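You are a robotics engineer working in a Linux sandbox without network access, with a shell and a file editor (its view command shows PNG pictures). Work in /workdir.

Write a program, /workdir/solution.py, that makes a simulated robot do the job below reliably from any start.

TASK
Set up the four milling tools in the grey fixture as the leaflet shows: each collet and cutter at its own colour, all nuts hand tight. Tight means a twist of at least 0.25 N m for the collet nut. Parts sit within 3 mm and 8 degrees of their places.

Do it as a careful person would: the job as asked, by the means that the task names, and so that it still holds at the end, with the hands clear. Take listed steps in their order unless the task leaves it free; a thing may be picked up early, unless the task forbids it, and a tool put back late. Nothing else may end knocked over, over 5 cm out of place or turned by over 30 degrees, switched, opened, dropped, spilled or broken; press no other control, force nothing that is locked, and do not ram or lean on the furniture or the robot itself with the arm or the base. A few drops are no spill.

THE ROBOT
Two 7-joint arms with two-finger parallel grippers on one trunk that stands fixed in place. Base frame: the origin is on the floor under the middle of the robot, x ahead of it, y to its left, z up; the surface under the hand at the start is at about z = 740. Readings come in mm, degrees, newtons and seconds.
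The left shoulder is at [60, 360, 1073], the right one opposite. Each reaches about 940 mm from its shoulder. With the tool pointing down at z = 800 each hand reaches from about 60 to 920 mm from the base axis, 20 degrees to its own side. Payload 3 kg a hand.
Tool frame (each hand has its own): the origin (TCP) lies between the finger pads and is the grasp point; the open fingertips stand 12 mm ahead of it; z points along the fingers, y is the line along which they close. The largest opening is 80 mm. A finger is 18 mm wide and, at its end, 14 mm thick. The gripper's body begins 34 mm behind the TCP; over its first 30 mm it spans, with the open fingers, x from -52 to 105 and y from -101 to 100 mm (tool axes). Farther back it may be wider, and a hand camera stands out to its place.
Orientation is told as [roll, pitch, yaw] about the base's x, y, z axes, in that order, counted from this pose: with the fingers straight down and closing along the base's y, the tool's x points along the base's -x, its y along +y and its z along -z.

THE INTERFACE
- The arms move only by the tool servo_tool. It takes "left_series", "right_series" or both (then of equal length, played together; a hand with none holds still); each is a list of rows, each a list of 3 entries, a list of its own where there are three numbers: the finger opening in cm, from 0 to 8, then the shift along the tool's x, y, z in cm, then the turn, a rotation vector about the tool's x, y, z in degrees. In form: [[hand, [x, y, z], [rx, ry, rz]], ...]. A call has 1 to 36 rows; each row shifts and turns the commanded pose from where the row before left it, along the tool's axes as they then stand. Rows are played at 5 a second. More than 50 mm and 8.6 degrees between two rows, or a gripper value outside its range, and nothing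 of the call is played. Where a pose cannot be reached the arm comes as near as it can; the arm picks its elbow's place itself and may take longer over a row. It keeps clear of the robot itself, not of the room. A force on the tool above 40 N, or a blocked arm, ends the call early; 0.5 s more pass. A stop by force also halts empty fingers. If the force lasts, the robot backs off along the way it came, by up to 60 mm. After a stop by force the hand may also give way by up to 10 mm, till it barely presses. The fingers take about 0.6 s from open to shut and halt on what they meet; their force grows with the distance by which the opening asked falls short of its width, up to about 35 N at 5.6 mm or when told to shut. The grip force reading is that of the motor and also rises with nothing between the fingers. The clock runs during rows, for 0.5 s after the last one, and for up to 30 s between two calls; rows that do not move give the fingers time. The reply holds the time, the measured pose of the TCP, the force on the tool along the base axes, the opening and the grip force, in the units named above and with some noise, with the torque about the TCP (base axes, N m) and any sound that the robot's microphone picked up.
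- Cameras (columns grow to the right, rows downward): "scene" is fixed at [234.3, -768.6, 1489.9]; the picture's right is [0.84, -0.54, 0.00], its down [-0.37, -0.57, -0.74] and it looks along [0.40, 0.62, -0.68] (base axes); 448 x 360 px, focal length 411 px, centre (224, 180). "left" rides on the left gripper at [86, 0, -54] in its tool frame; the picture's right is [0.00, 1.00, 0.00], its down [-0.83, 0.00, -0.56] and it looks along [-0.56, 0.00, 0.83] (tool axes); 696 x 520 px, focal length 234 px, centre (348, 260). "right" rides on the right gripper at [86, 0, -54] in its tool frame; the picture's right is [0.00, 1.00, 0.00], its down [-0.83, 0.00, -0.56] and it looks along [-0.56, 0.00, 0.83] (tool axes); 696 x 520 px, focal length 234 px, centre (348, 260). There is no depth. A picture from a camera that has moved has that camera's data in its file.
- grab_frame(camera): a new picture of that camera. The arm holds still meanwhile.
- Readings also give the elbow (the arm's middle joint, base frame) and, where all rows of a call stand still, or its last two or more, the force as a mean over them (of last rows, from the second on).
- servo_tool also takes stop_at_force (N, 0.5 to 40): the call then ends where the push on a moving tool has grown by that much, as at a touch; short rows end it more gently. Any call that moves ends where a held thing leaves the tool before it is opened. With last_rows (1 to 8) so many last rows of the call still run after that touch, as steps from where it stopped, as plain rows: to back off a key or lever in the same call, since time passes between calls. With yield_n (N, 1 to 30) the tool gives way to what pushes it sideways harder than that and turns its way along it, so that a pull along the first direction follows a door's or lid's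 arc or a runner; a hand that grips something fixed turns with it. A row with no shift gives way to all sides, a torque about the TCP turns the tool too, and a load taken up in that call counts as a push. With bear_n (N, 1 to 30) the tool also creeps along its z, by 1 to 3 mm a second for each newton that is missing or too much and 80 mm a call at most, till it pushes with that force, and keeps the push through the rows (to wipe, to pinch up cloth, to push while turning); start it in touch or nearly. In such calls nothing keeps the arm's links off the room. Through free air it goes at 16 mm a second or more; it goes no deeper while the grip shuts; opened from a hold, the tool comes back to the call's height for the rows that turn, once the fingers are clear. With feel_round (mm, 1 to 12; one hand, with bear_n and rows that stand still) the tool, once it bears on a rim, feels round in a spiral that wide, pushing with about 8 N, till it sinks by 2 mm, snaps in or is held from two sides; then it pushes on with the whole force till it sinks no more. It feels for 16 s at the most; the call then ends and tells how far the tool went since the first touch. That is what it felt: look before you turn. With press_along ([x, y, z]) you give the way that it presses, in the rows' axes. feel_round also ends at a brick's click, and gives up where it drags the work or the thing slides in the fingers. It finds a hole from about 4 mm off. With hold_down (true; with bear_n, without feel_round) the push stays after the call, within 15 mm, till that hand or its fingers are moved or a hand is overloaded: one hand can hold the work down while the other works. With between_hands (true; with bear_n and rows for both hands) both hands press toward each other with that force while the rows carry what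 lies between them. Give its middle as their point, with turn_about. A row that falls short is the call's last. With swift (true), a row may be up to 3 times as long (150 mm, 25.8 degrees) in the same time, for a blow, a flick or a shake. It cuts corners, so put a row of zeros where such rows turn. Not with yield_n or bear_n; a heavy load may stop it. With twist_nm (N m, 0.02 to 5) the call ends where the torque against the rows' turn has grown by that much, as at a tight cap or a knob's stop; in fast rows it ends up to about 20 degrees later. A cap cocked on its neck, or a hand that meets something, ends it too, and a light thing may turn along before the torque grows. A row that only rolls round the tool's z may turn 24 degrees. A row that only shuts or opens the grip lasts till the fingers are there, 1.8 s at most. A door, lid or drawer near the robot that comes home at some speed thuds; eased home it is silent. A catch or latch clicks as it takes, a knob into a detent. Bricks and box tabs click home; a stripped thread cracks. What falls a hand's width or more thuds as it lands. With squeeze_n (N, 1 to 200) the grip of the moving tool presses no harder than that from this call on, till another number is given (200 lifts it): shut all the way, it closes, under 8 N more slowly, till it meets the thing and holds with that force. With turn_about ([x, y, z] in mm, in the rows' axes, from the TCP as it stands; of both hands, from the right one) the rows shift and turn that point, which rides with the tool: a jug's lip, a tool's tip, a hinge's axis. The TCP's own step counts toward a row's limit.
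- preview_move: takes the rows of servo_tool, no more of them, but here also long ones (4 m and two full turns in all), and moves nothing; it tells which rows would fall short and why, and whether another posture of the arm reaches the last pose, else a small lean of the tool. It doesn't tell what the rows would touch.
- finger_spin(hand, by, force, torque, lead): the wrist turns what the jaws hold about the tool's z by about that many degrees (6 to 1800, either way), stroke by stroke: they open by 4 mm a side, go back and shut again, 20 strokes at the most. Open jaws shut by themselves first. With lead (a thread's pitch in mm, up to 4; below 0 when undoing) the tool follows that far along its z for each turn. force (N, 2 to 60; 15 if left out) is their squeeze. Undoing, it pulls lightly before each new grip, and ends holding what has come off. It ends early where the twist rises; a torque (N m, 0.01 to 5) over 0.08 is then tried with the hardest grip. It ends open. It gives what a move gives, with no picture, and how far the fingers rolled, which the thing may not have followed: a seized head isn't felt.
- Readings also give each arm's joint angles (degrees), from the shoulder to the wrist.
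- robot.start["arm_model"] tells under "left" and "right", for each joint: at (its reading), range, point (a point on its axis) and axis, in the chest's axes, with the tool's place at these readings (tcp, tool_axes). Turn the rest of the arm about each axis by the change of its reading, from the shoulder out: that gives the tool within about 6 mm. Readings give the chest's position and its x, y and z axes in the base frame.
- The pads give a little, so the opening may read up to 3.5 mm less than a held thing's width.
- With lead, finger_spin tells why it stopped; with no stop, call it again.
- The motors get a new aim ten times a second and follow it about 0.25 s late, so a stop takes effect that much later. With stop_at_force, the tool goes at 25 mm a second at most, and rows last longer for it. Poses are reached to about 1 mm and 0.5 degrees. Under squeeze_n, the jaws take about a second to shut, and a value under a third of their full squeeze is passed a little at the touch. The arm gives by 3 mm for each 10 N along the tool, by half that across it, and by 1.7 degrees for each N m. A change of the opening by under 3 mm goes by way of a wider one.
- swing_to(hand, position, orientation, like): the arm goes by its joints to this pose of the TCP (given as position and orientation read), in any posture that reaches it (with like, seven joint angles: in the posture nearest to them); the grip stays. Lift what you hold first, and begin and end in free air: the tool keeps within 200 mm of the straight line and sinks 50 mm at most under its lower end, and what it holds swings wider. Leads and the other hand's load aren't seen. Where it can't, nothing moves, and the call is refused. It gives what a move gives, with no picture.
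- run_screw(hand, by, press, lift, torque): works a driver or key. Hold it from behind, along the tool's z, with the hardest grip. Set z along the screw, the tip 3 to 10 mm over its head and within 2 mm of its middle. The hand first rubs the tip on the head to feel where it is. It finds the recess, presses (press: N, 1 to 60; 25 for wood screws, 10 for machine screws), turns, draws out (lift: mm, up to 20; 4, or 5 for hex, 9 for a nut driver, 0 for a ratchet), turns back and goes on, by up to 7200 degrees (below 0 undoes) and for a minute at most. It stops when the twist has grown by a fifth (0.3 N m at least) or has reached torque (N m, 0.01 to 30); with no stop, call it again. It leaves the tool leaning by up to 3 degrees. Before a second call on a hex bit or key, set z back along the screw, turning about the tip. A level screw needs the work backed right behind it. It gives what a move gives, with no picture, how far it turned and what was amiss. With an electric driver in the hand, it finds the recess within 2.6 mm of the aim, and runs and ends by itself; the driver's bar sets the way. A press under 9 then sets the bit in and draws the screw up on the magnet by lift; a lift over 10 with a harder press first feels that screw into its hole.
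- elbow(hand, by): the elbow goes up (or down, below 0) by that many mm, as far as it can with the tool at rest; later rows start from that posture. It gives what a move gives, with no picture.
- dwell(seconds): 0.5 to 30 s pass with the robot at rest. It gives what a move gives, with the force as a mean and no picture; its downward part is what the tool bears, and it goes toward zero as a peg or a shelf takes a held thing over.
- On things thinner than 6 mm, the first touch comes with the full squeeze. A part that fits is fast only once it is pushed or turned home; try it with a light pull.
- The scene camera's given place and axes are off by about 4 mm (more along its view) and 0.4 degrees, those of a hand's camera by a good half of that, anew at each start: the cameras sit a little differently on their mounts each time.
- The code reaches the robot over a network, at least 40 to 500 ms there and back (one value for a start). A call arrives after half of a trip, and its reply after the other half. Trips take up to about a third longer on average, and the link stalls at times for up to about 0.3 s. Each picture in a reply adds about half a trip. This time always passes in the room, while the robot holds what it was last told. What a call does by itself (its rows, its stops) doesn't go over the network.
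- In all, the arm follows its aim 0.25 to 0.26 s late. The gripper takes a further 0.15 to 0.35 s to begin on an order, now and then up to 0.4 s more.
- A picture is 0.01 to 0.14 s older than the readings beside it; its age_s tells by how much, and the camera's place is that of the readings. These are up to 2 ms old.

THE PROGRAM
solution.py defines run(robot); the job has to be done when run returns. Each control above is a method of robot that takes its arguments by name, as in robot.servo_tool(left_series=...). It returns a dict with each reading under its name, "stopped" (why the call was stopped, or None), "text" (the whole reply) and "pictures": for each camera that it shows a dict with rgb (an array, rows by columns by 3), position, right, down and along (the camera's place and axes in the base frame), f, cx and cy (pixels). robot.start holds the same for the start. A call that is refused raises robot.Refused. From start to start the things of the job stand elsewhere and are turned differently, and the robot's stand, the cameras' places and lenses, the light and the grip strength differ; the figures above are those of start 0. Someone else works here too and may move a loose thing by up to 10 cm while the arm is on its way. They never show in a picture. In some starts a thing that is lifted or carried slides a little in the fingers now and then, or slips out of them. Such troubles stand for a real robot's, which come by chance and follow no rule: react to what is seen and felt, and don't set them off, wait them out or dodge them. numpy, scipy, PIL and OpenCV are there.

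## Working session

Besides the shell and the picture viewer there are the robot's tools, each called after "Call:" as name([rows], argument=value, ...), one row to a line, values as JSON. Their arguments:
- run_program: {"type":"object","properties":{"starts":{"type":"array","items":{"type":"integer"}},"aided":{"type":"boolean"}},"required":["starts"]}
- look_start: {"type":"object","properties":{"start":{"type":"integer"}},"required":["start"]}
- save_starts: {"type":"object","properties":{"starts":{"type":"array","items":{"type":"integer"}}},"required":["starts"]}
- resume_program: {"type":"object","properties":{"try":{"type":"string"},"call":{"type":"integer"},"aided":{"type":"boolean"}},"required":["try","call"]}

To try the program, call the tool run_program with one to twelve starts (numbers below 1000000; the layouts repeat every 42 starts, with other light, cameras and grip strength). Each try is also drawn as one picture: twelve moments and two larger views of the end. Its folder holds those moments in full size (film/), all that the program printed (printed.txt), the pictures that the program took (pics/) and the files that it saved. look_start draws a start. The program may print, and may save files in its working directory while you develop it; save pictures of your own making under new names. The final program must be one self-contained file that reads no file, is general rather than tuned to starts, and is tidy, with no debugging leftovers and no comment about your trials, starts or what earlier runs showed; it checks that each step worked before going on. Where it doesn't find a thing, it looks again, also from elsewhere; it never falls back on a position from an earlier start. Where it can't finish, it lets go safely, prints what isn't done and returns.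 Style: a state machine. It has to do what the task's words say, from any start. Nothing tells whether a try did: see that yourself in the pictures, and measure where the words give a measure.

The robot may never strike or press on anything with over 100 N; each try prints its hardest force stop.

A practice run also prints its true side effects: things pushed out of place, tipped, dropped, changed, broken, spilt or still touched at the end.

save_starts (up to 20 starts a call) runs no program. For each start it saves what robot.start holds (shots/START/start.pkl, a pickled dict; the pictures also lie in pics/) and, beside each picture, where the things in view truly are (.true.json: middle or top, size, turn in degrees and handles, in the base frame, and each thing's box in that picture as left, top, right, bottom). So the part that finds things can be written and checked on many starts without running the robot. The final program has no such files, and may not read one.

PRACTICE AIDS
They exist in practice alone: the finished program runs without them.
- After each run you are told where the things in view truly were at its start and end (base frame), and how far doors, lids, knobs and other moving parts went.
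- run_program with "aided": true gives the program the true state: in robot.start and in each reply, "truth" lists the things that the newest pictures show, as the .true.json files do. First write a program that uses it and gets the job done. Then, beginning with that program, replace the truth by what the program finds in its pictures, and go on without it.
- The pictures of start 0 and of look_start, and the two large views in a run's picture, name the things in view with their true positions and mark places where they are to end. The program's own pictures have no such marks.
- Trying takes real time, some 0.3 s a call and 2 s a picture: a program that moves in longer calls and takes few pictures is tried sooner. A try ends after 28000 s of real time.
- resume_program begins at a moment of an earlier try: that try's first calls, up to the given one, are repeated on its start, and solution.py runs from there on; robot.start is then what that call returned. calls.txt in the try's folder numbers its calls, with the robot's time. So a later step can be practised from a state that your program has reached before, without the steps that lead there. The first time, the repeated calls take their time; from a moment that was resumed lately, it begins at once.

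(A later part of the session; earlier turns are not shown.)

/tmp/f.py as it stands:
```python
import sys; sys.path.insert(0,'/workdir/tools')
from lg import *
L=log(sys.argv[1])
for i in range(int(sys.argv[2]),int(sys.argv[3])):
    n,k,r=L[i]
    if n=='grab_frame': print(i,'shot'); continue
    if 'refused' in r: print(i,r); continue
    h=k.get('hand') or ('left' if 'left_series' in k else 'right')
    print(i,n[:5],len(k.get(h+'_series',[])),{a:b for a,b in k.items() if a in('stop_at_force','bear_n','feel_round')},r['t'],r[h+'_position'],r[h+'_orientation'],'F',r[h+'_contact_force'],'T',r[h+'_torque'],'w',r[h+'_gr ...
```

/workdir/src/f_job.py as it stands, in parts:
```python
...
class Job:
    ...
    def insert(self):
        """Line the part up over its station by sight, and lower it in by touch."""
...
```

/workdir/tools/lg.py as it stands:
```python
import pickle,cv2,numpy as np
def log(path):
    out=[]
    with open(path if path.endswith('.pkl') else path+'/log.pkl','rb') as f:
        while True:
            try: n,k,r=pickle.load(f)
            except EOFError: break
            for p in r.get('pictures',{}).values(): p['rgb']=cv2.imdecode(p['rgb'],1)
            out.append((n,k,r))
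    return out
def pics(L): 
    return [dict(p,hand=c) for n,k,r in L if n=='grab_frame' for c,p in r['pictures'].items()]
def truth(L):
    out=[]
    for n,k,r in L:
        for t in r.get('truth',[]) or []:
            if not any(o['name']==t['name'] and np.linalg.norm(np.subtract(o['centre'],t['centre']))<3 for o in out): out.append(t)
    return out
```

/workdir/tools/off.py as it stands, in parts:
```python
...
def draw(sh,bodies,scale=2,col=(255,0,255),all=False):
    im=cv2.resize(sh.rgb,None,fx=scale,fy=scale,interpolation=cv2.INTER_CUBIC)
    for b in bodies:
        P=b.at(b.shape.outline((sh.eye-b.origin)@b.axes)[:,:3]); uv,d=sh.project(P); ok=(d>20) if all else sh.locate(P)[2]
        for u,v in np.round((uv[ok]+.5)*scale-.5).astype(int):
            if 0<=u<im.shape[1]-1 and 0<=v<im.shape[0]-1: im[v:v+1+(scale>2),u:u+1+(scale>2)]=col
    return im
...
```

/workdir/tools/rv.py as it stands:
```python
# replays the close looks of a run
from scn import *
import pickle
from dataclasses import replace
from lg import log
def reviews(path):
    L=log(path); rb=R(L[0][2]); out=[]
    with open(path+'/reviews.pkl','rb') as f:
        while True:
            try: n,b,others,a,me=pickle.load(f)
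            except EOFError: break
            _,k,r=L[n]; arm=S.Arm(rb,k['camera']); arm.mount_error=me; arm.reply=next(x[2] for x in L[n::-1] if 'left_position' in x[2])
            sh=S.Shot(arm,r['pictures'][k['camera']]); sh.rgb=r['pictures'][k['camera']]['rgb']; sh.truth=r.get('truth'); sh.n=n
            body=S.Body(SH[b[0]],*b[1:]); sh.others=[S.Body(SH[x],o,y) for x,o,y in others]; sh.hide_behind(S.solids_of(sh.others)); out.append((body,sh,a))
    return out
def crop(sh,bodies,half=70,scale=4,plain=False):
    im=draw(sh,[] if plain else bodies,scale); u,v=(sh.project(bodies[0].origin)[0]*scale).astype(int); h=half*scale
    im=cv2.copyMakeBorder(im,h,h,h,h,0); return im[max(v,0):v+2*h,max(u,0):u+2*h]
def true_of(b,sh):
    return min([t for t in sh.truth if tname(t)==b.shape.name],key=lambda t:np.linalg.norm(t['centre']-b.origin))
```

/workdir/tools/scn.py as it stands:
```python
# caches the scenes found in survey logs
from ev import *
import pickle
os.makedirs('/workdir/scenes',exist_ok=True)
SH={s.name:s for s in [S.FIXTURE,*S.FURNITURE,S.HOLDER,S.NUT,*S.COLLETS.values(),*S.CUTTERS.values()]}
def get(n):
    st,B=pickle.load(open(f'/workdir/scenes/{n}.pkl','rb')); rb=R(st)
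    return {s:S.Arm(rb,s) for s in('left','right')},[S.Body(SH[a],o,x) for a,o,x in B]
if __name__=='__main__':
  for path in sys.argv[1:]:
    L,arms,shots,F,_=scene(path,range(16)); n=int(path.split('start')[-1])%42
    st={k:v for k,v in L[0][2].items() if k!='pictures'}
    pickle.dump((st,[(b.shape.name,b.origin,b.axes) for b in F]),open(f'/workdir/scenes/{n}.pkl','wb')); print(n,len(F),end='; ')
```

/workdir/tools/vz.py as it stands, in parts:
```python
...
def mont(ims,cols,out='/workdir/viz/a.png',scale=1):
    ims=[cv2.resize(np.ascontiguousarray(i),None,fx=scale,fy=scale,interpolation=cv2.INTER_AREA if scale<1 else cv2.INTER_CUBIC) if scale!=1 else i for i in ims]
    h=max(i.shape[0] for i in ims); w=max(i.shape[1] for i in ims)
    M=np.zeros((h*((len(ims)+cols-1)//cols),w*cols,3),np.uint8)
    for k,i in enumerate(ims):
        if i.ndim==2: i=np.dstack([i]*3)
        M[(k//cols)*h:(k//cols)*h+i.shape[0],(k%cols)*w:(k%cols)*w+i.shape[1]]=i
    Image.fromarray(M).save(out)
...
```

Call:
run_program(starts=[2,24], aided=true)

```text
start 2: the program ran to its end; ended at 1373 s after 736 calls; force stops 3, the hardest at 40 N; side effects: none; picture: runs/013_start2/film.png
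truly, at the start (base frame, mm): tool holder middle [602.0, 268.0, 804.0], turned -90.0 degrees; red collet middle [688.0, -303.0, 757.0], turned -146.0 degrees; ball nose cutter middle [549.0, -516.0, 779.0], turned -177.0 degrees; tool holder middle [401.0, 60.0, 763.0], turned -96.0 degrees; yellow collet middle [534.0, -349.0, 757.0], turned 134.0 degrees; taper cutter middle [668.0, -508.0, 781.0], turned -177.0 degrees; tool holder middle [543.0, 37.0, 763.0], turned -157.0 degrees; green collet middle [665.0, -448.0, 763.0], turned -177.0 degrees; end cutter middle [489.0, -519.0, 781.0], turned -177.0 degrees; tool holder middle [789.0, 138.0, 763.0], turned 80.0 degrees; blue collet middle [545.0, -456.0, 763.0], turned -177.0 degrees; roughing cutter middle [608.0, -512.0, 780.0], turned -177.0 degrees; collet nut middle [759.0, 18.0, 752.0], turned -85.0 degrees; collet nut middle [699.0, -82.0, 752.0], turned -88.0 degrees; collet nut middle [797.0, -195.0, 752.0], turned 34.0 degrees; collet nut middle [653.0, -369.0, 752.0], turned -23.0 degrees
truly, at the end (base frame, mm): tool holder middle [630.0, -255.0, 814.0], turned 90.0 degrees; red collet middle [631.0, 15.0, 865.0], turned -107.0 degrees; ball nose cutter middle [631.0, 15.0, 881.0], turned -104.0 degrees; tool holder middle [630.0, 15.0, 814.0], turned -89.0 degrees; yellow collet middle [629.0, -74.0, 865.0], turned -163.0 degrees; taper cutter middle [629.0, -74.0, 883.0], turned -107.0 degrees; tool holder middle [630.0, -75.0, 814.0], turned -88.0 degrees; green collet middle [630.0, -166.0, 865.0], turned -178.0 degrees; end cutter middle [630.0, -166.0, 883.0], turned -107.0 degrees; tool holder middle [630.0, -166.0, 814.0], turned 90.0 degrees; roughing cutter middle [630.0, -255.0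, 882.0], turned -113.0 degrees; collet nut middle [759.0, 18.0, 752.0], turned -85.0 degrees; collet nut middle [699.0, -82.0, 752.0], turned -88.0 degrees; collet nut middle [630.0, -255.0, 874.0], turned 41.0 degrees; collet nut middle [653.0, -369.0, 752.0], turned -23.0 degrees; riser pin middle [638.0, 903.0, 780.0], turned 180.0 degrees
Setback in tighten: the right arm was stopped: stopped in row 1 (right hand): the force on the tool passed its limit at 40 N (the readings are from after the stop); the commanded pose is now the measured one
Setback in tighten: the nut does not come tight
Setback in tighten: the nut does not come tight
Setback in tighten: the nut does not come tight
Setback in tighten: the right arm was stopped: stopped in row 1 (right hand): the force on the tool passed its limit at 40 N (the readings are from after the stop); the commanded pose is now the measured one
Not done at the red socket: collet nut.
Not done at the yellow socket: collet nut.
Not done at the green socket: collet nut.
Not done at the blue socket: collet nut.

start 24: the program ran to its end; ended at 753 s after 436 calls; force stops 0; side effects: none; picture: runs/013_start24/film.png
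truly, at the start (base frame, mm): tool holder middle [408.0, 214.0, 763.0], turned 125.0 degrees; red collet middle [711.0, -464.0, 763.0], turned 161.0 degrees; ball nose cutter middle [635.0, -502.0, 779.0], turned 161.0 degrees; tool holder middle [833.0, 9.0, 761.0], turned 92.0 degrees; yellow collet middle [365.0, -279.0, 757.0], turned 28.0 degrees; taper cutter middle [749.0, -540.0, 781.0], turned 161.0 degrees; tool holder middle [738.0, -26.0, 762.0], turned -122.0 degrees; green collet middle [835.0, -309.0, 757.0], turned -178.0 degrees; end cutter middle [578.0, -482.0, 781.0], turned 161.0 degrees; tool holder middle [539.0, -13.0, 765.0], turned -38.0 degrees; blue collet middle [724.0, -356.0, 757.0], turned 98.0 degrees; roughing cutter middle [692.0, -521.0, 780.0], turned 161.0 degrees; collet nut middle [813.0, 131.0, 752.0], turned 155.0 degrees; collet nut middle [700.0, -209.0, 752.0], turned -55.0 degrees; collet nut middle [808.0, -178.0, 752.0], turned 106.0 degrees; collet nut middle [740.0, -280.0, 752.0], turned -82.0 degrees
truly, at the end (base frame, mm): tool holder middle [630.0, -256.0, 814.0], turned 89.0 degrees; red collet middle [711.0, -464.0, 763.0], turned 161.0 degrees; ball nose cutter middle [635.0, -502.0, 779.0], turned 161.0 degrees; tool holder middle [630.0, -76.0, 814.0], turned 91.0 degrees; yellow collet middle [365.0, -279.0, 757.0], turned 28.0 degrees; taper cutter middle [749.0, -540.0, 781.0], turned 161.0 degrees; tool holder middle [443.0, -178.0, 798.0], turned 143.0 degrees; green collet middle [835.0, -309.0, 757.0], turned -178.0 degrees; end cutter middle [578.0, -482.0, 781.0], turned 161.0 degrees; tool holder middle [630.0, 15.0, 814.0], turned 91.0 degrees; blue collet middle [724.0, -356.0, 757.0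], turned 98.0 degrees; roughing cutter middle [692.0, -521.0, 780.0], turned 161.0 degrees; collet nut middle [813.0, 131.0, 752.0], turned 155.0 degrees; collet nut middle [700.0, -209.0, 752.0], turned -55.0 degrees; collet nut middle [808.0, -178.0, 752.0], turned 106.0 degrees; collet nut middle [740.0, -280.0, 752.0], turned -82.0 degrees
Setback in insert: there is no way to set the tool holder down
Setback in seat: the tool holder is not between the fingers
Setback in seat: the tool holder is not between the fingers
Setback in seat: the tool holder is not between the fingers
Setback in seat: the tool holder is not between the fingers
Not done at the red socket: red collet, red cutter, collet nut.
Not done at the yellow socket: yellow collet, yellow cutter, collet nut.
Not done at the green socket: tool holder, green collet, green cutter, collet nut.
Not done at the blue socket: blue collet, blue cutter, collet nut.
```

```bash
cd /workdir; cat > tools/tr.sh <<'E'
#!/bin/bash
# compact trace
sed -e 's/stopped in row/row/; s/(left hand): //; s/(right hand): //; s/the force on the tool changed by as [a-z]*/touch/; s/the torque grew by the amount asked; t[a-z]*/twist/; s/servo_ //; s/\[.stop_at_force.\]//; s/  */ /g; s/tool holder/holder/; s/collet nut/nut/; s/ cpu=[0-9]*//' $1/trace.txt | grep -v 'choose$' | cut -c1-170
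E
chmod +x tools/tr.sh; tools/tr.sh runs/013_start2 | head -135
```

```text
#0 t=0 survey
 found 3 16 least 0.57 [array([ 0.2, 1.3, -4.9, 0.1, 0. , 0.5]), array([-0.3, 0.2, 1.9, -0.1, -0.1, -0.1])]
#53 t=64 pick holder [603.4 267.6 804. ] right cost 1.8 w32 lean 20 BLUE
 see #56 holder g=0.64 moved [-2.3 -0.6 0. ] 0.2 err [-0.9 -1. 0. ] tilt 0.2/0
#62 t=106 insert
 see #67 holder g=0.52 moved [-0.7 -0.7 -1.1] 0.6 err [-1.7 -0.1 -1.1] tilt 0.5/0
 #70 row 36 touch z 863.2 F [-0.2, -0.8, -2.4] w 31.5 
#72 t=124 seat
 #81 ['twist_nm'] None z 866.1 F [1.3, 3.7, 8.1] w 30.9 
 #82 ['twist_nm'] row 31 twist z 858.6 F [0.2, 0.6, -0.4] w 30.8 
#84 t=151 check
 see #86 holder g=0.57 moved [ 0. 0.9 -0.6] 0.7 err [-0.6 0.5 -0.6] tilt 0.7/0
#86 t=152 pick holder [400.6 60.3 762.1] left cost 3.8 w32 lean 40 RED
 see #93 holder g=0.62 moved [ 0.6 -0.7 -0.7] 0.8 err [ 0.2 -0.4 -1.6] tilt 90.6/90
#98 t=181 insert
 see #103 holder g=0.60 moved [0.7 0.3 0.1] 0.2 err [ 0. -1. 0.9] tilt 0.2/1
 #109 row 3 touch z 864.8 F [1.1, 0.9, -3.7] w 31.5 
#111 t=203 seat
 #121 ['twist_nm'] row 31 twist z 858.1 F [-1.1, 1.7, 0.8] w 31.1 
#123 t=223 check
 see #125 holder g=0.57 moved [ 0.7 -0.5 -0.3] 0.8 err [ 0.8 -0.6 -0.4] tilt 0.8/0
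#125 t=224 pick holder [543.3 36.9 762.1] left cost 3.5 w32 lean 40 YELLOW
 see #130 holder g=0.60 moved [ 1. 0.1 -1.9] 1.4 err [ 1.3 0. -2.8] tilt 91.4/90
#137 t=242 insert
 see #143 holder g=0.60 moved [ 0.1 -0.5 0.7] 2.4 err [-0.3 -1.7 0.5] tilt 2.2/4
 #148 row 36 touch z 862.0 F [0.5, 0.9, -3.9] w 31.8 
#150 t=264 seat
 #159 ['twist_nm'] row 29 twist z 857.6 F [0.3, -0.1, 0.1] w 30.7 
#161 t=283 check
 see #163 holder g=0.58 moved [ 1. -0.7 0.2] 0.7 err [ 0.8 -0.3 0.2] tilt 0.7/0
#163 t=284 pick holder [789.7 138.2 763. ] left cost 4.5 w16 lean 1 aside
 see #166 holder g=0.69 moved [ 0.5 -0.3 -1.1] 0.3 err [ 1.3 -0.1 -1. ] tilt 90.6/90
#172 t=297 put_down
#181 t=311 pick holder [458.9 21.3 760.6] left cost 0.4 w32 lean 0 aside
 see #185 holder g=0.65 moved [0.2 1.7 1.4] 0.6 err [ 1.1 1. -1. ] tilt 90.5/90
#191 t=334 put_down
 #195 row 14 touch z 770.1 F [-0.2, -0.1, -3.0] w 31.4 
#199 t=345 pick holder [463.5 20.4 762. ] left cost 3.9 w32 lean 22 GREEN
 see #205 holder g=0.70 moved [-0.5 -0.4 -0.7] 8.5 err [2. 0. 0.3] tilt 73.6/74
#210 t=367 insert
 see #216 holder g=0.37 moved [ 0.7 0.4 -1.9] 1.0 err [1.4 0.4 0.5] tilt 0.8/1
 #221 row 36 touch z 865.0 F [1.7, 2.2, -2.2] w 31.5 
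#223 t=388 seat
 #231 ['twist_nm'] None z 865.7 F [-0.7, 3.6, 10.0] w 31.0 
 #232 ['twist_nm'] None z 865.6 F [-4.4, 3.8, 12.1] w 31.0 
 #233 ['twist_nm'] None z 865.7 F [-0.9, 0.7, 11.2] w 31.0 
 #234 ['twist_nm'] None z 865.2 F [-1.0, 2.3, 12.1] w 30.3 
 #235 ['twist_nm'] row 31 twist z 857.5 F [1.4, 0.9, 1.3] w 30.8 
#237 t=439 check
 see #239 holder g=0.54 moved [1.5 0. 0.3] 0.5 err [1. 0.1 0.3] tilt 0.5/0
#239 t=439 pick yellow collet [ 533.8 -349.6 757. ] right cost 1.6 w24 lean 0 YELLOW
 see #244 yellow collet g=0.58 moved [-0.5 0.3 0.1] 0.1 err [-0.7 -0.3 0.1] tilt 0.1/0
#249 t=458 insert
 see #253 yellow collet g=0.49 moved [-0.4 -3.2 1.8] 2.4 err [-0.4 -4.3 1.5] tilt 2.5/0
 see #253 holder g=0.49 moved [-1.1 -0.3 0.1] 0.2 err [-1.3 0.2 0.1] tilt 0.2/0
 #258 row 4 touch z 907.3 F [0.1, 0.8, -0.5] w 23.5 
 #259 ['feel_round'] row 3 it sank and bears again, or is held fro z 884.4 F [0.0, -0.9, 1.3] w 23.8 
 #260 row 2 touch z 884.4 F [0.9, 0.1, -0.8] w 23.8 
#262 t=481 check
 see #264 yellow collet g=0.43 moved [ 0.5 -0.4 2.9] 3.1 err [-0.8 -2.3 2.9] tilt 3.1/0
#264 t=482 pick blue collet [ 544.2 -456.2 763. ] right cost 1.1 w24 lean 0 BLUE
 see #268 blue collet g=0.60 moved [-0.4 -0.4 0. ] 0.2 err [-1.2 -0.6 -0. ] tilt 0.2/0
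#273 t=496 insert
 see #277 blue collet g=0.48 moved [ 0.6 -3.4 2.4] 2.7 err [ 1. -4.6 2.5] tilt 2.5/2
 see #277 holder g=0.48 moved [-0.9 0.2 -0.2] 0.1 err [-1.5 -0.1 -0.2] tilt 0.1/0
 #280 row 4 touch z 908.1 F [0.6, 0.1, 0.7] w 23.0 
 #281 ['feel_round'] row 3 it sank and bears again, or is held fro z 884.4 F [0.5, -0.7, -0.5] w 23.0 
 #282 row 2 touch z 884.4 F [0.6, -0.7, 0.1] w 23.0 
#284 t=512 check
 see #286 blue collet g=0.50 moved [0.4 1. 0.7] 1.9 err [-1.1 -1.1 0.7] tilt 1.9/0
#286 t=513 pick green collet [ 664. -448.6 762.9] right cost 1.2 w24 lean 10 GREEN
 see #289 green collet g=0.60 moved [-0.9 -0.1 0.1] 0.2 err [-0.9 -0.8 -0. ] tilt 0.2/0
#295 t=526 insert
 see #300 green collet g=0.46 moved [-1.9 -1.4 1.9] 0.3 err [-3. -1.9 2. ] tilt 0.7/1
 see #300 holder g=0.53 moved [-0.5 0.3 0.2] 0.2 err [-1. 0.3 0.2] tilt 0.2/0
 #303 row 14 touch z 887.5 F [-1.0, -1.1, -1.3] w 23.7 
#305 t=539 check
 see #307 green collet g=0.52 moved [ 0.4 -0.6 1.9] 2.6 err [-0.6 -1.3 1.9] tilt 2.6/0
#307 t=539 pick red collet [ 687.4 -303.8 757. ] right cost 2.0 w24 lean 20 RED
 see #311 red collet g=0.57 moved [-0.4 0.1 -0.1] 0.1 err [-1. -0.7 -0.1] tilt 0.1/0
#316 t=553 insert
 see #320 red collet g=0.52 moved [-0.4 0.4 0.5] 0.5 err [-1.2 0.1 0.5] tilt 0.6/1
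 see #320 holder g=0.50 moved [-0.6 0.2 -0. ] 0.1 err [-0.5 0.1 -0. ] tilt 0.1/0
 #325 row 14 touch z 886.5 F [-0.4, -0.1, -0.5] w 23.7 
#327 t=566 check
 see #329 red collet g=0.47 moved [ 0.3 -0.1 0.8] 1.6 err [-1.2 -0. 0.8] tilt 1.6/0
#329 t=567 pick yellow cutter [ 667.4 -508.7 781. ] right cost 0.4 w14 lean 0 YELLOW
 see #332 yellow cutter g=0.68 moved [-0.9 1.5 -0.1] 0.2 err [-0.5 0.7 0.4] tilt 0.2/0
#337 t=582 insert
 see #341 yellow cutter g=0.62 moved [-1.4 2.1 -2.4] 7.3 err [-2. 1.8 -3. ] tilt 7.2/1
 see #341 holder g=0.45 moved [-1.3 0.5 0. ] 0.3 err [-1.5 -0. 0. ] tilt 0.3/0
 #346 row 10 touch z 927.3 F [0.2, 0.3, -0.5] w 12.5 
 #347 ['feel_round'] row 3 it sank and bears again, or is held fro z 902.3 F [-0.6, 0.9, 1.3] w 12.4 
#350 t=603 check
 see #352 yellow cutter g=0.50 moved [-0.3 1.6 -0.5] 0.2 err [-0.8 0.6 0. ] tilt 0.2/0
#352 t=603 pick green cutter [ 487.8 -519.5 781. ] right cost 0.4 w12 lean 0 GREEN
 see #355 green cutter g=0.62 moved [-1.3 -0.5 0. ] 0.1 err [-1.5 0. 0.1] tilt 0.1/0
#361 t=618 insert
 see #365 green cutter g=0.66 moved [-0.4 -0.3 0.7] 1.5 err [-0.9 -0.6 0.5] tilt 1.4/0
 see #365 holder g=0.52 moved [-0.2 0.1 0.1] 0.4 err [-1.6 -0.9 0.1] tilt 0.4/0
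 #368 row 19 touch z 903.5 F [-0.1, -0.1, 0.1] w 11.2 
#370 t=632 check
 see #372 green cutter g=0.51 moved [-0.4 -1.1 -1.7] 2.2 err [-1. -1. -1.7] tilt 2.2/0
#372 t=633 pick blue cutter [ 607.5 -512.5 781. ] right cost 0.4 w16 lean 0 BLUE
 see #375 blue cutter g=0.60 moved [-1. 0.6 0. ] 0.2 err [-0.5 0.1 0. ] tilt 0.2/0
#383 t=650 insert
 see #387 blue cutter g=0.44 moved [-0.8 0.6 -0.1] 1.2 err [-0.9 -0.5 -0.4] tilt 1.4/1
 see #387 holder g=0.46 moved [-0.6 1.6 -0.2] 0.1 err [-1.3 0.2 -0.1] tilt 0.1/0
 #392 row 19 touch z 903.2 F [0.1, -0.5, -1.1] w 15.4 
#394 t=665 check
 see #396 blue cutter g=0.38 moved [-1. 2.7 -5.2] 2.9 err [-0.3 2.9 -5.1] tilt 2.9/0
#396 t=666 check
 see #399 blue cutter g=0.50 moved [-2.8 0.7 -2.6] 0.7 err [-2.1 0.9 -2.5] tilt 0.7/0
#399 t=668 pick red cutter [ 547.7 -515.9 781. ] right cost 0.4 w12 lean 0 RED
 see #403 red cutter g=0.62 moved [-1.5 0.2 0.2] 0.1 err [-0.8 0.3 0.2] tilt 0.1/0
#409 t=684 insert
 see #414 red cutter g=0.71 moved [-2.3 0.4 -1.6] 0.5 err [-2.6 0.8 -1.9] tilt 0.8/1
 see #414 holder g=0.51 moved [-1.1 -0.2 -0. ] 0.1 err [-1. -0.4 -0. ] tilt 0.1/0
 #419 row 9 touch z 925.3 F [-0.2, 0.3, -0.6] w 11.3 
 #420 ['feel_round'] None z 898.9 F [-3.6, -2.2, 7.9] w 11.0 
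 #421 row 2 touch z 898.9 F [-0.8, -0.8, -0.6] w 11.0 
#423 t=717 check
 see #425 red cutter g=0.48 moved [-1.8 1.3 -5.8] 2.9 err [-3.7 0.9 -5.8] tilt 2.9/0
#425 t=718 check
 see #428 red cutter g=0.52 moved [-1.1 1.5 -3.5] 1.4 err [-3.1 1.1 -3.6] tilt 1.4/0
#428 t=720 check
 see #431 red cutter g=0.49 moved [ 1.7 0.6 -0.7] 0.8 err [-0.3 0.2 -0.7] tilt 0.8/0
#431 t=725 pick nut [ 796.9 -195.6 752.4] right cost 2.0 w42 lean 10 BLUE
 see #435 nut g=0.67 moved [ 0.2 -0.1 -0.3] 0.2 err [ 0.1 -0.7 0.1] tilt 0.2/0
#441 t=742 insert
 see #445 nut g=0.60 moved [ 0.5 -0.5 -0.7] 0.7 err [ 0.3 -0.4 -0.6] tilt 0.5/0
 see #445 holder g=0.51 moved [-0.5 0.5 0.2] 0.2 err [-0.2 -0.9 0.2] tilt 0.2/0
 #450 row 32 touch z 890.6 F [-0.8, 0.8, 0.1] w 40.4 
#452 t=758 tighten
 #461 finger ['torque'] None z 890.7 F [0.5, -0.7, 0.2] w 63.7 840.0
```

```bash
cd /workdir; tools/tr.sh runs/013_start2 | sed -n '136,175p'; python3 /tmp/f.py runs/013_start2 456 468 | cut -c1-420; tools/tr.sh runs/013_start24 | head -70 | grep -v twist_nm
```

```text
 #462 finger ['torque'] None z 890.1 F [0.2, -0.2, 0.2] w 63.3 840.0
 #463 finger ['torque'] the twist at the wrist rose to the torque asked for z 891.7 F [1.5, 0.1, -0.3] w 61.1 362.0
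#465 t=948 check
 see #467 nut g=0.58 moved [ 2.4 0.3 -4.1] 1.4 err [ 1.2 -0.6 -4.1] tilt 1.4/0
#467 t=949 tighten
 #475 [] row 1 the force on the tool passed its limit z 898.8 F [-0.5, -0.5, 0.0] w 15.3 
 SETBACK the right arm was stopped: row 1 the force on the tool passed its limit at 40 N (the readings are from after the stop); the commanded pose is now the measured on
#475 t=960 recover
#477 t=962 survey
 found 3 3 least 0.64 [array([ 0.2, 1.3, -4.9, 0.1, 0. , 0.5]), array([-0.3, 0.2, 1.9, -0.1, -0.1, -0.1])]
#528 t=1025 tighten
 #539 finger ['torque'] the grip shut on nothing z 899.0 F [0.1, 0.3, -0.3] w 15.5 11.0
 SETBACK the nut does not come tight
#541 t=1069 recover
#543 t=1072 survey
 found 3 3 least 0.64 [array([ 0.2, 1.3, -4.9, 0.1, 0. , 0.5]), array([-0.3, 0.2, 1.9, -0.1, -0.1, -0.1])]
#594 t=1135 tighten
 #605 finger ['torque'] the grip shut on nothing z 900.5 F [0.6, 0.3, 0.1] w 15.6 11.0
 SETBACK the nut does not come tight
#607 t=1178 recover
#609 t=1181 survey
 found 3 3 least 0.64 [array([ 0.2, 1.3, -4.9, 0.1, 0. , 0.5]), array([-0.3, 0.2, 1.9, -0.1, -0.1, -0.1])]
#660 t=1239 tighten
 #668 finger ['torque'] the force on the tool passed its limit at 40 N (the readings are from z 898.8 F [-0.7, -0.3, -0.3] w 15.2 21.0
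 SETBACK the nut does not come tight
#670 t=1280 recover
#672 t=1282 survey
 found 3 3 least 0.64 [array([ 0.2, 1.3, -4.9, 0.1, 0. , 0.5]), array([-0.3, 0.2, 1.9, -0.1, -0.1, -0.1])]
#723 t=1343 tighten
 #733 [] row 1 the force on the tool passed its limit z 899.1 F [-2.0, 0.9, 1.0] w 15.4 
 SETBACK the right arm was stopped: row 1 the force on the tool passed its limit at 40 N (the readings are from after the stop); the commanded pose is now the measured on
#733 t=1367 recover
#735 t=1370 finish
end #736 t=1373 setbacks 5
456 servo 1 {} 765.3 [629.4, -256.2, 894.7] [-0.1, -0.1, 60.0] F [0.3, 0.2, 0.9] T [0.0, 0.0, -0.03] w 58.3
457 servo 1 {} 766.1 [629.2, -255.4, 894.7] [-0.2, -0.1, 60.0] F [-0.5, -0.7, -0.1] T [0.01, 0.01, 0.01] w 58.3
458 servo 1 {} 766.8 [628.1, -256.1, 895.9] [0.3, 0.1, 60.0] F [0.4, -0.1, 0.5] T [0.03, 0.02, 0.01] w 58.3
459 servo 1 {} 767.6 [629.6, -255.2, 894.5] [0.3, 0.1, 60.0] F [-0.3, 0.6, 0.0] T [0.01, 0.02, -0.02] w 58.3
460 servo 1 {} 769.3 [629.3, -255.5, 894.5] [0.1, 0.0, 60.0] F [0.4, 0.6, 0.7] T [0.03, 0.04, 0.0] w 41.6
461 finge 0 {} 826.0 [629.9, -255.9, 890.7] [0.0, -0.1, -60.5] F [0.5, -0.7, 0.2] T [-0.02, -0.03, -0.01] w 63.7 fingers rolled: 840.0 strokes: 6
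462 finge 0 {} 898.8 [629.9, -255.8, 890.1] [0.0, 0.3, -0.4] F [0.2, -0.2, 0.2] T [0.0, -0.01, 0.01] w 63.3 fingers rolled: 840.0 strokes: 6
463 finge 0 {} 945.1 [629.8, -255.4, 891.7] [0.0, 0.1, -3.9] F [1.5, 0.1, -0.3] T [-0.02, 0.01, 0.03] w 61.1 fingers rolled: 362.0 strokes: 5
464 servo 1 {} 946.4 [629.8, -255.4, 891.7] [0.0, 0.1, -3.9] F [0.7, 0.2, -0.6] T [-0.01, -0.02, 0.01] w 65.2
465 servo 5 {} 947.9 [630.5, -255.6, 962.8] [0.0, 0.1, -3.9] F [0.4, -0.6, -0.1] T [0.03, -0.02, 0.01] w 65.2
466 servo 1 {} 948.7 [630.6, -255.7, 962.9] [0.0, 0.1, -3.9] F [-0.1, 0.7, -0.2] T [0.0, 0.01, 0.0] w 65.2
467 shot
#0 t=0 survey
 found 3 16 least 0.55 [array([ 0.8, 4.1, 3.8, 0.3, -0.1, 0.2]), array([-0.7, 0.2, 3.2, 0.1, -0.1, 0.1])]
#53 t=68 pick holder [408. 214.9 762.3] right cost 2.6 w32 lean 30 BLUE
 see #58 holder g=0.61 moved [-0.7 0.8 -1.8] 1.3 err [-0.7 1.7 -2.5] tilt 91.1/90
#63 t=114 insert
 SETBACK there is no way to set the holder down
#63 t=114 recover
#64 t=115 put_down
#72 t=128 pick holder [398.2 19.6 760.4] right cost 3.1 w32 lean 31 BLUE
 see #77 holder g=0.60 moved [ 0.2 0.2 -1. ] 0.5 err [-0.6 1.7 -3.6] tilt 90.9/90
#82 t=148 insert
 see #87 holder g=0.56 moved [ 0.6 -2.9 0.1] 1.0 err [-0.6 0.5 1.8] tilt 0.8/1
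 #92 row 36 touch z 863.9 F [-0.4, 1.8, -3.6] w 31.7 
#94 t=169 seat
#105 t=189 check
 see #107 holder g=0.55 moved [-1.5 2. -1. ] 0.4 err [-1.7 1.5 -1. ] tilt 0.4/0
#107 t=190 pick holder [538.5 -13.8 764.2] left cost 3.7 w32 lean 40 RED
 see #113 holder g=0.69 moved [ 0.3 -0.2 -0.6] 0.9 err [-0.1 -1.1 -1.5] tilt 91.1/90
#118 t=216 insert
 see #124 holder g=0.62 moved [-1.1 -1.7 0.3] 2.9 err [-0.2 -1.1 1.4] tilt 2.8/4
 #129 row 36 touch z 863.7 F [0.5, 0.5, -3.8] w 31.5 
#131 t=238 seat
#144 t=270 check
 see #146 holder g=0.58 moved [ 0.8 -0.4 1.7] 1.2 err [ 0.8 -0.6 1.7] tilt 1.2/0
#146 t=270 pick holder [833. 8.2 761. ] left cost 3.4 w32 lean 17 YELLOW
 see #150 holder g=0.65 moved [ 0.4 1. -0.9] 4.0 err [ 0.4 0.2 -0.8] tilt 70.5/74
#157 t=290 insert
 see #162 holder g=0.38 moved [ 2.6 3.6 -3.1] 2.9 err [ 3.1 3.9 -3. ] tilt 3.1/3
 #165 row 2 touch z 863.4 F [-0.3, -0.1, -2.7] w 30.9 
#167 t=309 seat
#180 t=333 check
 see #182 holder g=0.59 moved [ 0.2 -1.5 0.7] 0.8 err [ 0.2 -1.1 0.7] tilt 0.8/0
#182 t=334 pick holder [738. -26.8 761.8] right cost 6.9 w32 lean 22 GREEN
 see #189 holder g=0.70 moved [-1.5 1.1 -0.5] 1.3 err [-1.5 0.3 -0.8] tilt 71.7/73
#194 t=358 insert
 see #200 holder g=0.30 moved [ 1.1 -0.8 3.4] 2.7 err [-4.5 9.4 0.6] tilt 2.9/15
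 #202 row 9 touch z 916.9 F [3.9, 1.1, -4.3] w 30.5 
 #203 ['feel_round'] row 3 it sank and bears again, or is held fro z 907.8 F [0.5, -0.1, -2.4] w 30.5 
 #204 row 4 touch z 907.4 F [1.3, 1.1, -4.1] w 30.5 
#205 t=382 insert
 see #208 holder g=0.34 moved [ 0.7 -1.9 0.3] 4.1 err [-6.2 10.9 0.3] tilt 4.3/19
 #210 row 9 touch z 916.8 F [2.0, 0.2, -3.4] w 30.5 
 #211 ['feel_round'] row 3 it sank and bears again, or is held fro z 900.4 F [1.7, -0.3, -3.2] w 30.5 
 #212 row 3 touch z 900.4 F [0.3, 0.6, -3.8] w 30.5 
#213 t=401 insert
 see #219 holder g=0.52 moved [-3.5 -0.3 1.1] 4.4 err [12.8 -1.4 1.6] tilt 4.3/20
 #223 row 9 touch z 916.4 F [-0.3, 0.2, -2.8] w 30.5 
 #224 ['feel_round'] row 3 it sank and bears again, or is held fro z 900.0 F [-0.9, 0.1, -2.7] w 30.5 
 #225 row 3 touch z 899.8 F [-0.2, -0.4, -3.0] w 30.5 
#226 t=425 insert
 see #229 holder g=0.54 moved [ 2.8 -0.3 -3.6] 2.9 err [18.7 -0.9 -1.9] tilt 3.0/21
 #234 row 19 touch z 899.7 F [-0.1, 0.8, -2.3] w 30.5 
 #235 ['feel_round'] row 3 it sank and bears again, or is held fro z 862.8 F [-0.2, -0.4, -2.9] w 30.5 
 #236 row 4 touch z 862.8 F [-1.1, 0.1, -3.8] w 30.5 
#238 t=448 seat
 SETBACK the holder is not between the fingers
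#249 t=464 recover
#251 t=467 survey
 found 3 12 least 0.54 [array([ 0.8, 4.1, 3.8, 0.3, -0.1, 0.2]), array([-0.7, 0.2, 3.2, 0.1, -0.1, 0.1])]
#303 t=534 seat
 SETBACK the holder is not between the fingers
#310 t=558 recover
#312 t=561 survey
 found 3 12 least 0.55 [array([ 0.8, 4.1, 3.8, 0.3, -0.1, 0.2]), array([-0.7, 0.2, 3.2, 0.1, -0.1, 0.1])]
#365 t=628 seat
```

```bash
cd /workdir; cat > /tmp/h.py <<'E'
import sys; sys.path.insert(0,'/workdir/tools')
from rv import *
V={sh.n:(b,sh,a) for b,sh,a in reviews('runs/013_start24')}
L=log('runs/013_start24')
for i in range(229,320):
    if L[i][0]=='grab_frame':
        print(i,[(t['centre'],t['tilt']) for t in L[i][2]['truth'] if 'holder' in t['name'] and abs(t['centre'][2]-814)>1],end=' ')
ims=[]
for n in (124,200,229):
    b,sh,a=V[n]; ims.append(draw(sh,[b],1))
ims.append(cv2.imread(sorted(glob.glob('runs/013_start24/film/*'))[-1])[...,::-1])
mont(ims,2)
E
python3 /tmp/h.py; ls runs/013_start24/film; python3 /tmp/f.py runs/013_start24 233 241 | cut -c1-560
```

```text
229 [([614.0, -165.0, 912.0], 21)] 256 [([443.0, -178.0, 798.0], 180)] 259 [([443.0, -178.0, 798.0], 180)] 262 [([443.0, -178.0, 798.0], 180)] 265 [([443.0, -178.0, 798.0], 180)] 268 [([443.0, -178.0, 798.0], 180)] 271 [([443.0, -178.0, 798.0], 180)] 274 [([443.0, -178.0, 798.0], 180)] 277 [([443.0, -178.0, 798.0], 180)] 280 [([443.0, -178.0, 798.0], 180)] 285 [([443.0, -178.0, 798.0], 180)] 288 [([443.0, -178.0, 798.0], 180)] 291 [([443.0, -178.0, 798.0], 180)] 294 [([443.0, -178.0, 798.0], 180)] 297 [([443.0, -178.0, 798.0], 180)] 300 [([443.0, -178.0, 798.0], 180)] 303 [([443.0, -178.0, 798.0], 180)] 317 [([443.0, -178.0, 798.0], 180)] 00_0s.png
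01_25s.png
02_55s.png
03_107s.png
04_137s.png
05_177s.png
06_238s.png
07_305s.png
08_379s.png
09_471s.png
10_618s.png
11_753s.png
233 servo 1 {} 430.3 [628.4, -165.4, 930.2] [1.5, 50.7, 0.9] F [0.2, -0.3, -3.2] T [-0.01, -0.05, 0.0] w 30.5
234 servo 36 {'stop_at_force': 8} 434.8 [627.5, -164.7, 899.7] [1.6, 50.7, 0.9] F [-0.1, 0.8, -2.3] T [-0.01, -0.05, 0.01] w 30.5 stopped in row 19 (right hand): the force on the tool changed by as much as was asked; the commanded pose now lies on the row's line, as far along as the tool got
235 servo 3 {'bear_n': 8, 'feel_round': 4} 444.2 [612.4, -167.3, 862.8] [-1.5, 58.5, -0.8] F [-0.2, -0.4, -2.9] T [-0.02, -0.07, 0.0] w 30.5 the right tool went since the first touch: [-15.2, -2.1, -36.7] stopped in row 3 (right hand): it sank and bears again, or is held from two sides; the commanded pose is now the measured one
236 servo 5 {'stop_at_force': 8} 445.6 [612.3, -167.3, 862.8] [-1.5, 58.5, -0.8] F [-1.1, 0.1, -3.8] T [0.02, -0.07, 0.03] w 30.5 stopped in row 4 (right hand): the force on the tool changed by as much as was asked; the commanded pose now lies on the row's line, as far along as the tool got
237 servo 1 {} 446.6 [612.4, -167.3, 862.9] [-1.5, 58.5, -0.8] F [-0.8, 0.0, -0.1] T [0.02, 0.0, 0.0] w 48.5
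238 servo 5 {} 448.2 [613.4, -167.1, 932.9] [-1.5, 58.4, -0.8] F [-0.3, 0.0, -1.0] T [-0.01, 0.0, 0.04] w 48.5
239 servo 1 {} 449.1 [613.5, -167.1, 944.8] [-1.6, 58.5, -0.8] F [0.3, 0.2, -0.5] T [-0.02, 0.04, -0.02] w 48.5
240 swing 0 {} 451.9 [644.2, -158.0, 927.6] [29.2, 4.8, 83.2] F [0.1, -0.1, -0.6] T [0.03, -0.02, 0.0] w 48.5
```

View /workdir/viz/a.png

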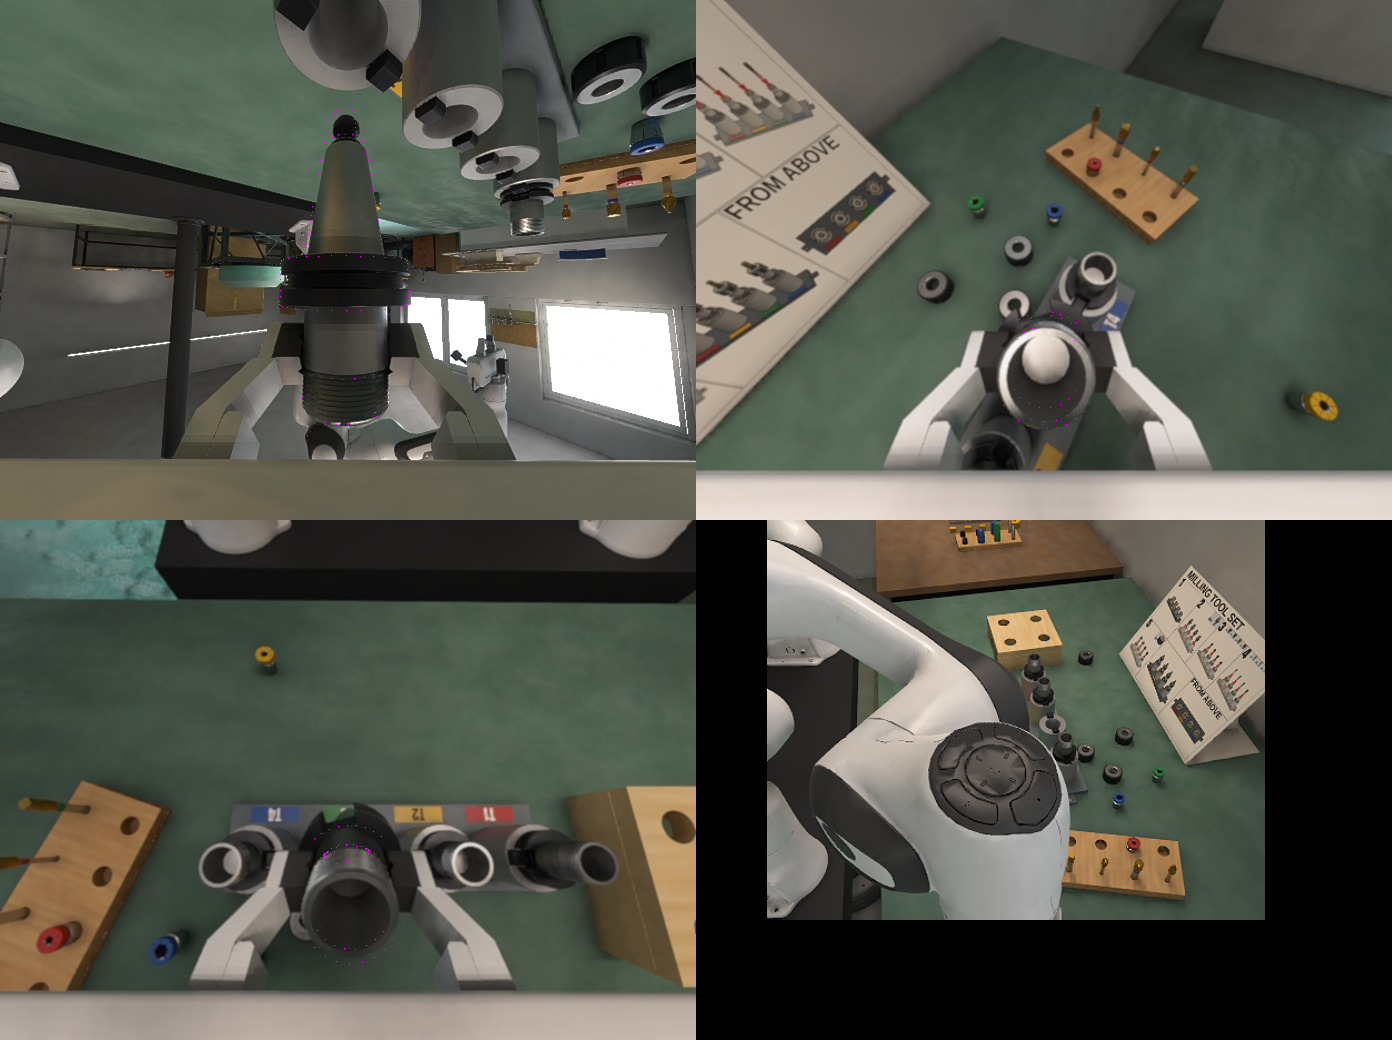

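```bash
cd /workdir; cat > /tmp/h.py <<'E'
import sys; sys.path.insert(0,'/workdir/tools')
from rv import *
V={}
for b,sh,a in reviews('runs/013_start2'): V.setdefault(sh.n,(b,sh,a))
ims=[]
for n in (253,445,341,365,387,414):
    b,sh,a=V[n]
    sh.rgb=np.clip(255*(sh.rgb/255)**.7,0,255).astype(np.uint8)
    c=replace(b,origin=b.origin); 
    im=crop(sh,[b],75,3); ims.append(im)
mont(ims,3)
E
python3 /tmp/h.py
```

```text
(no output)
```

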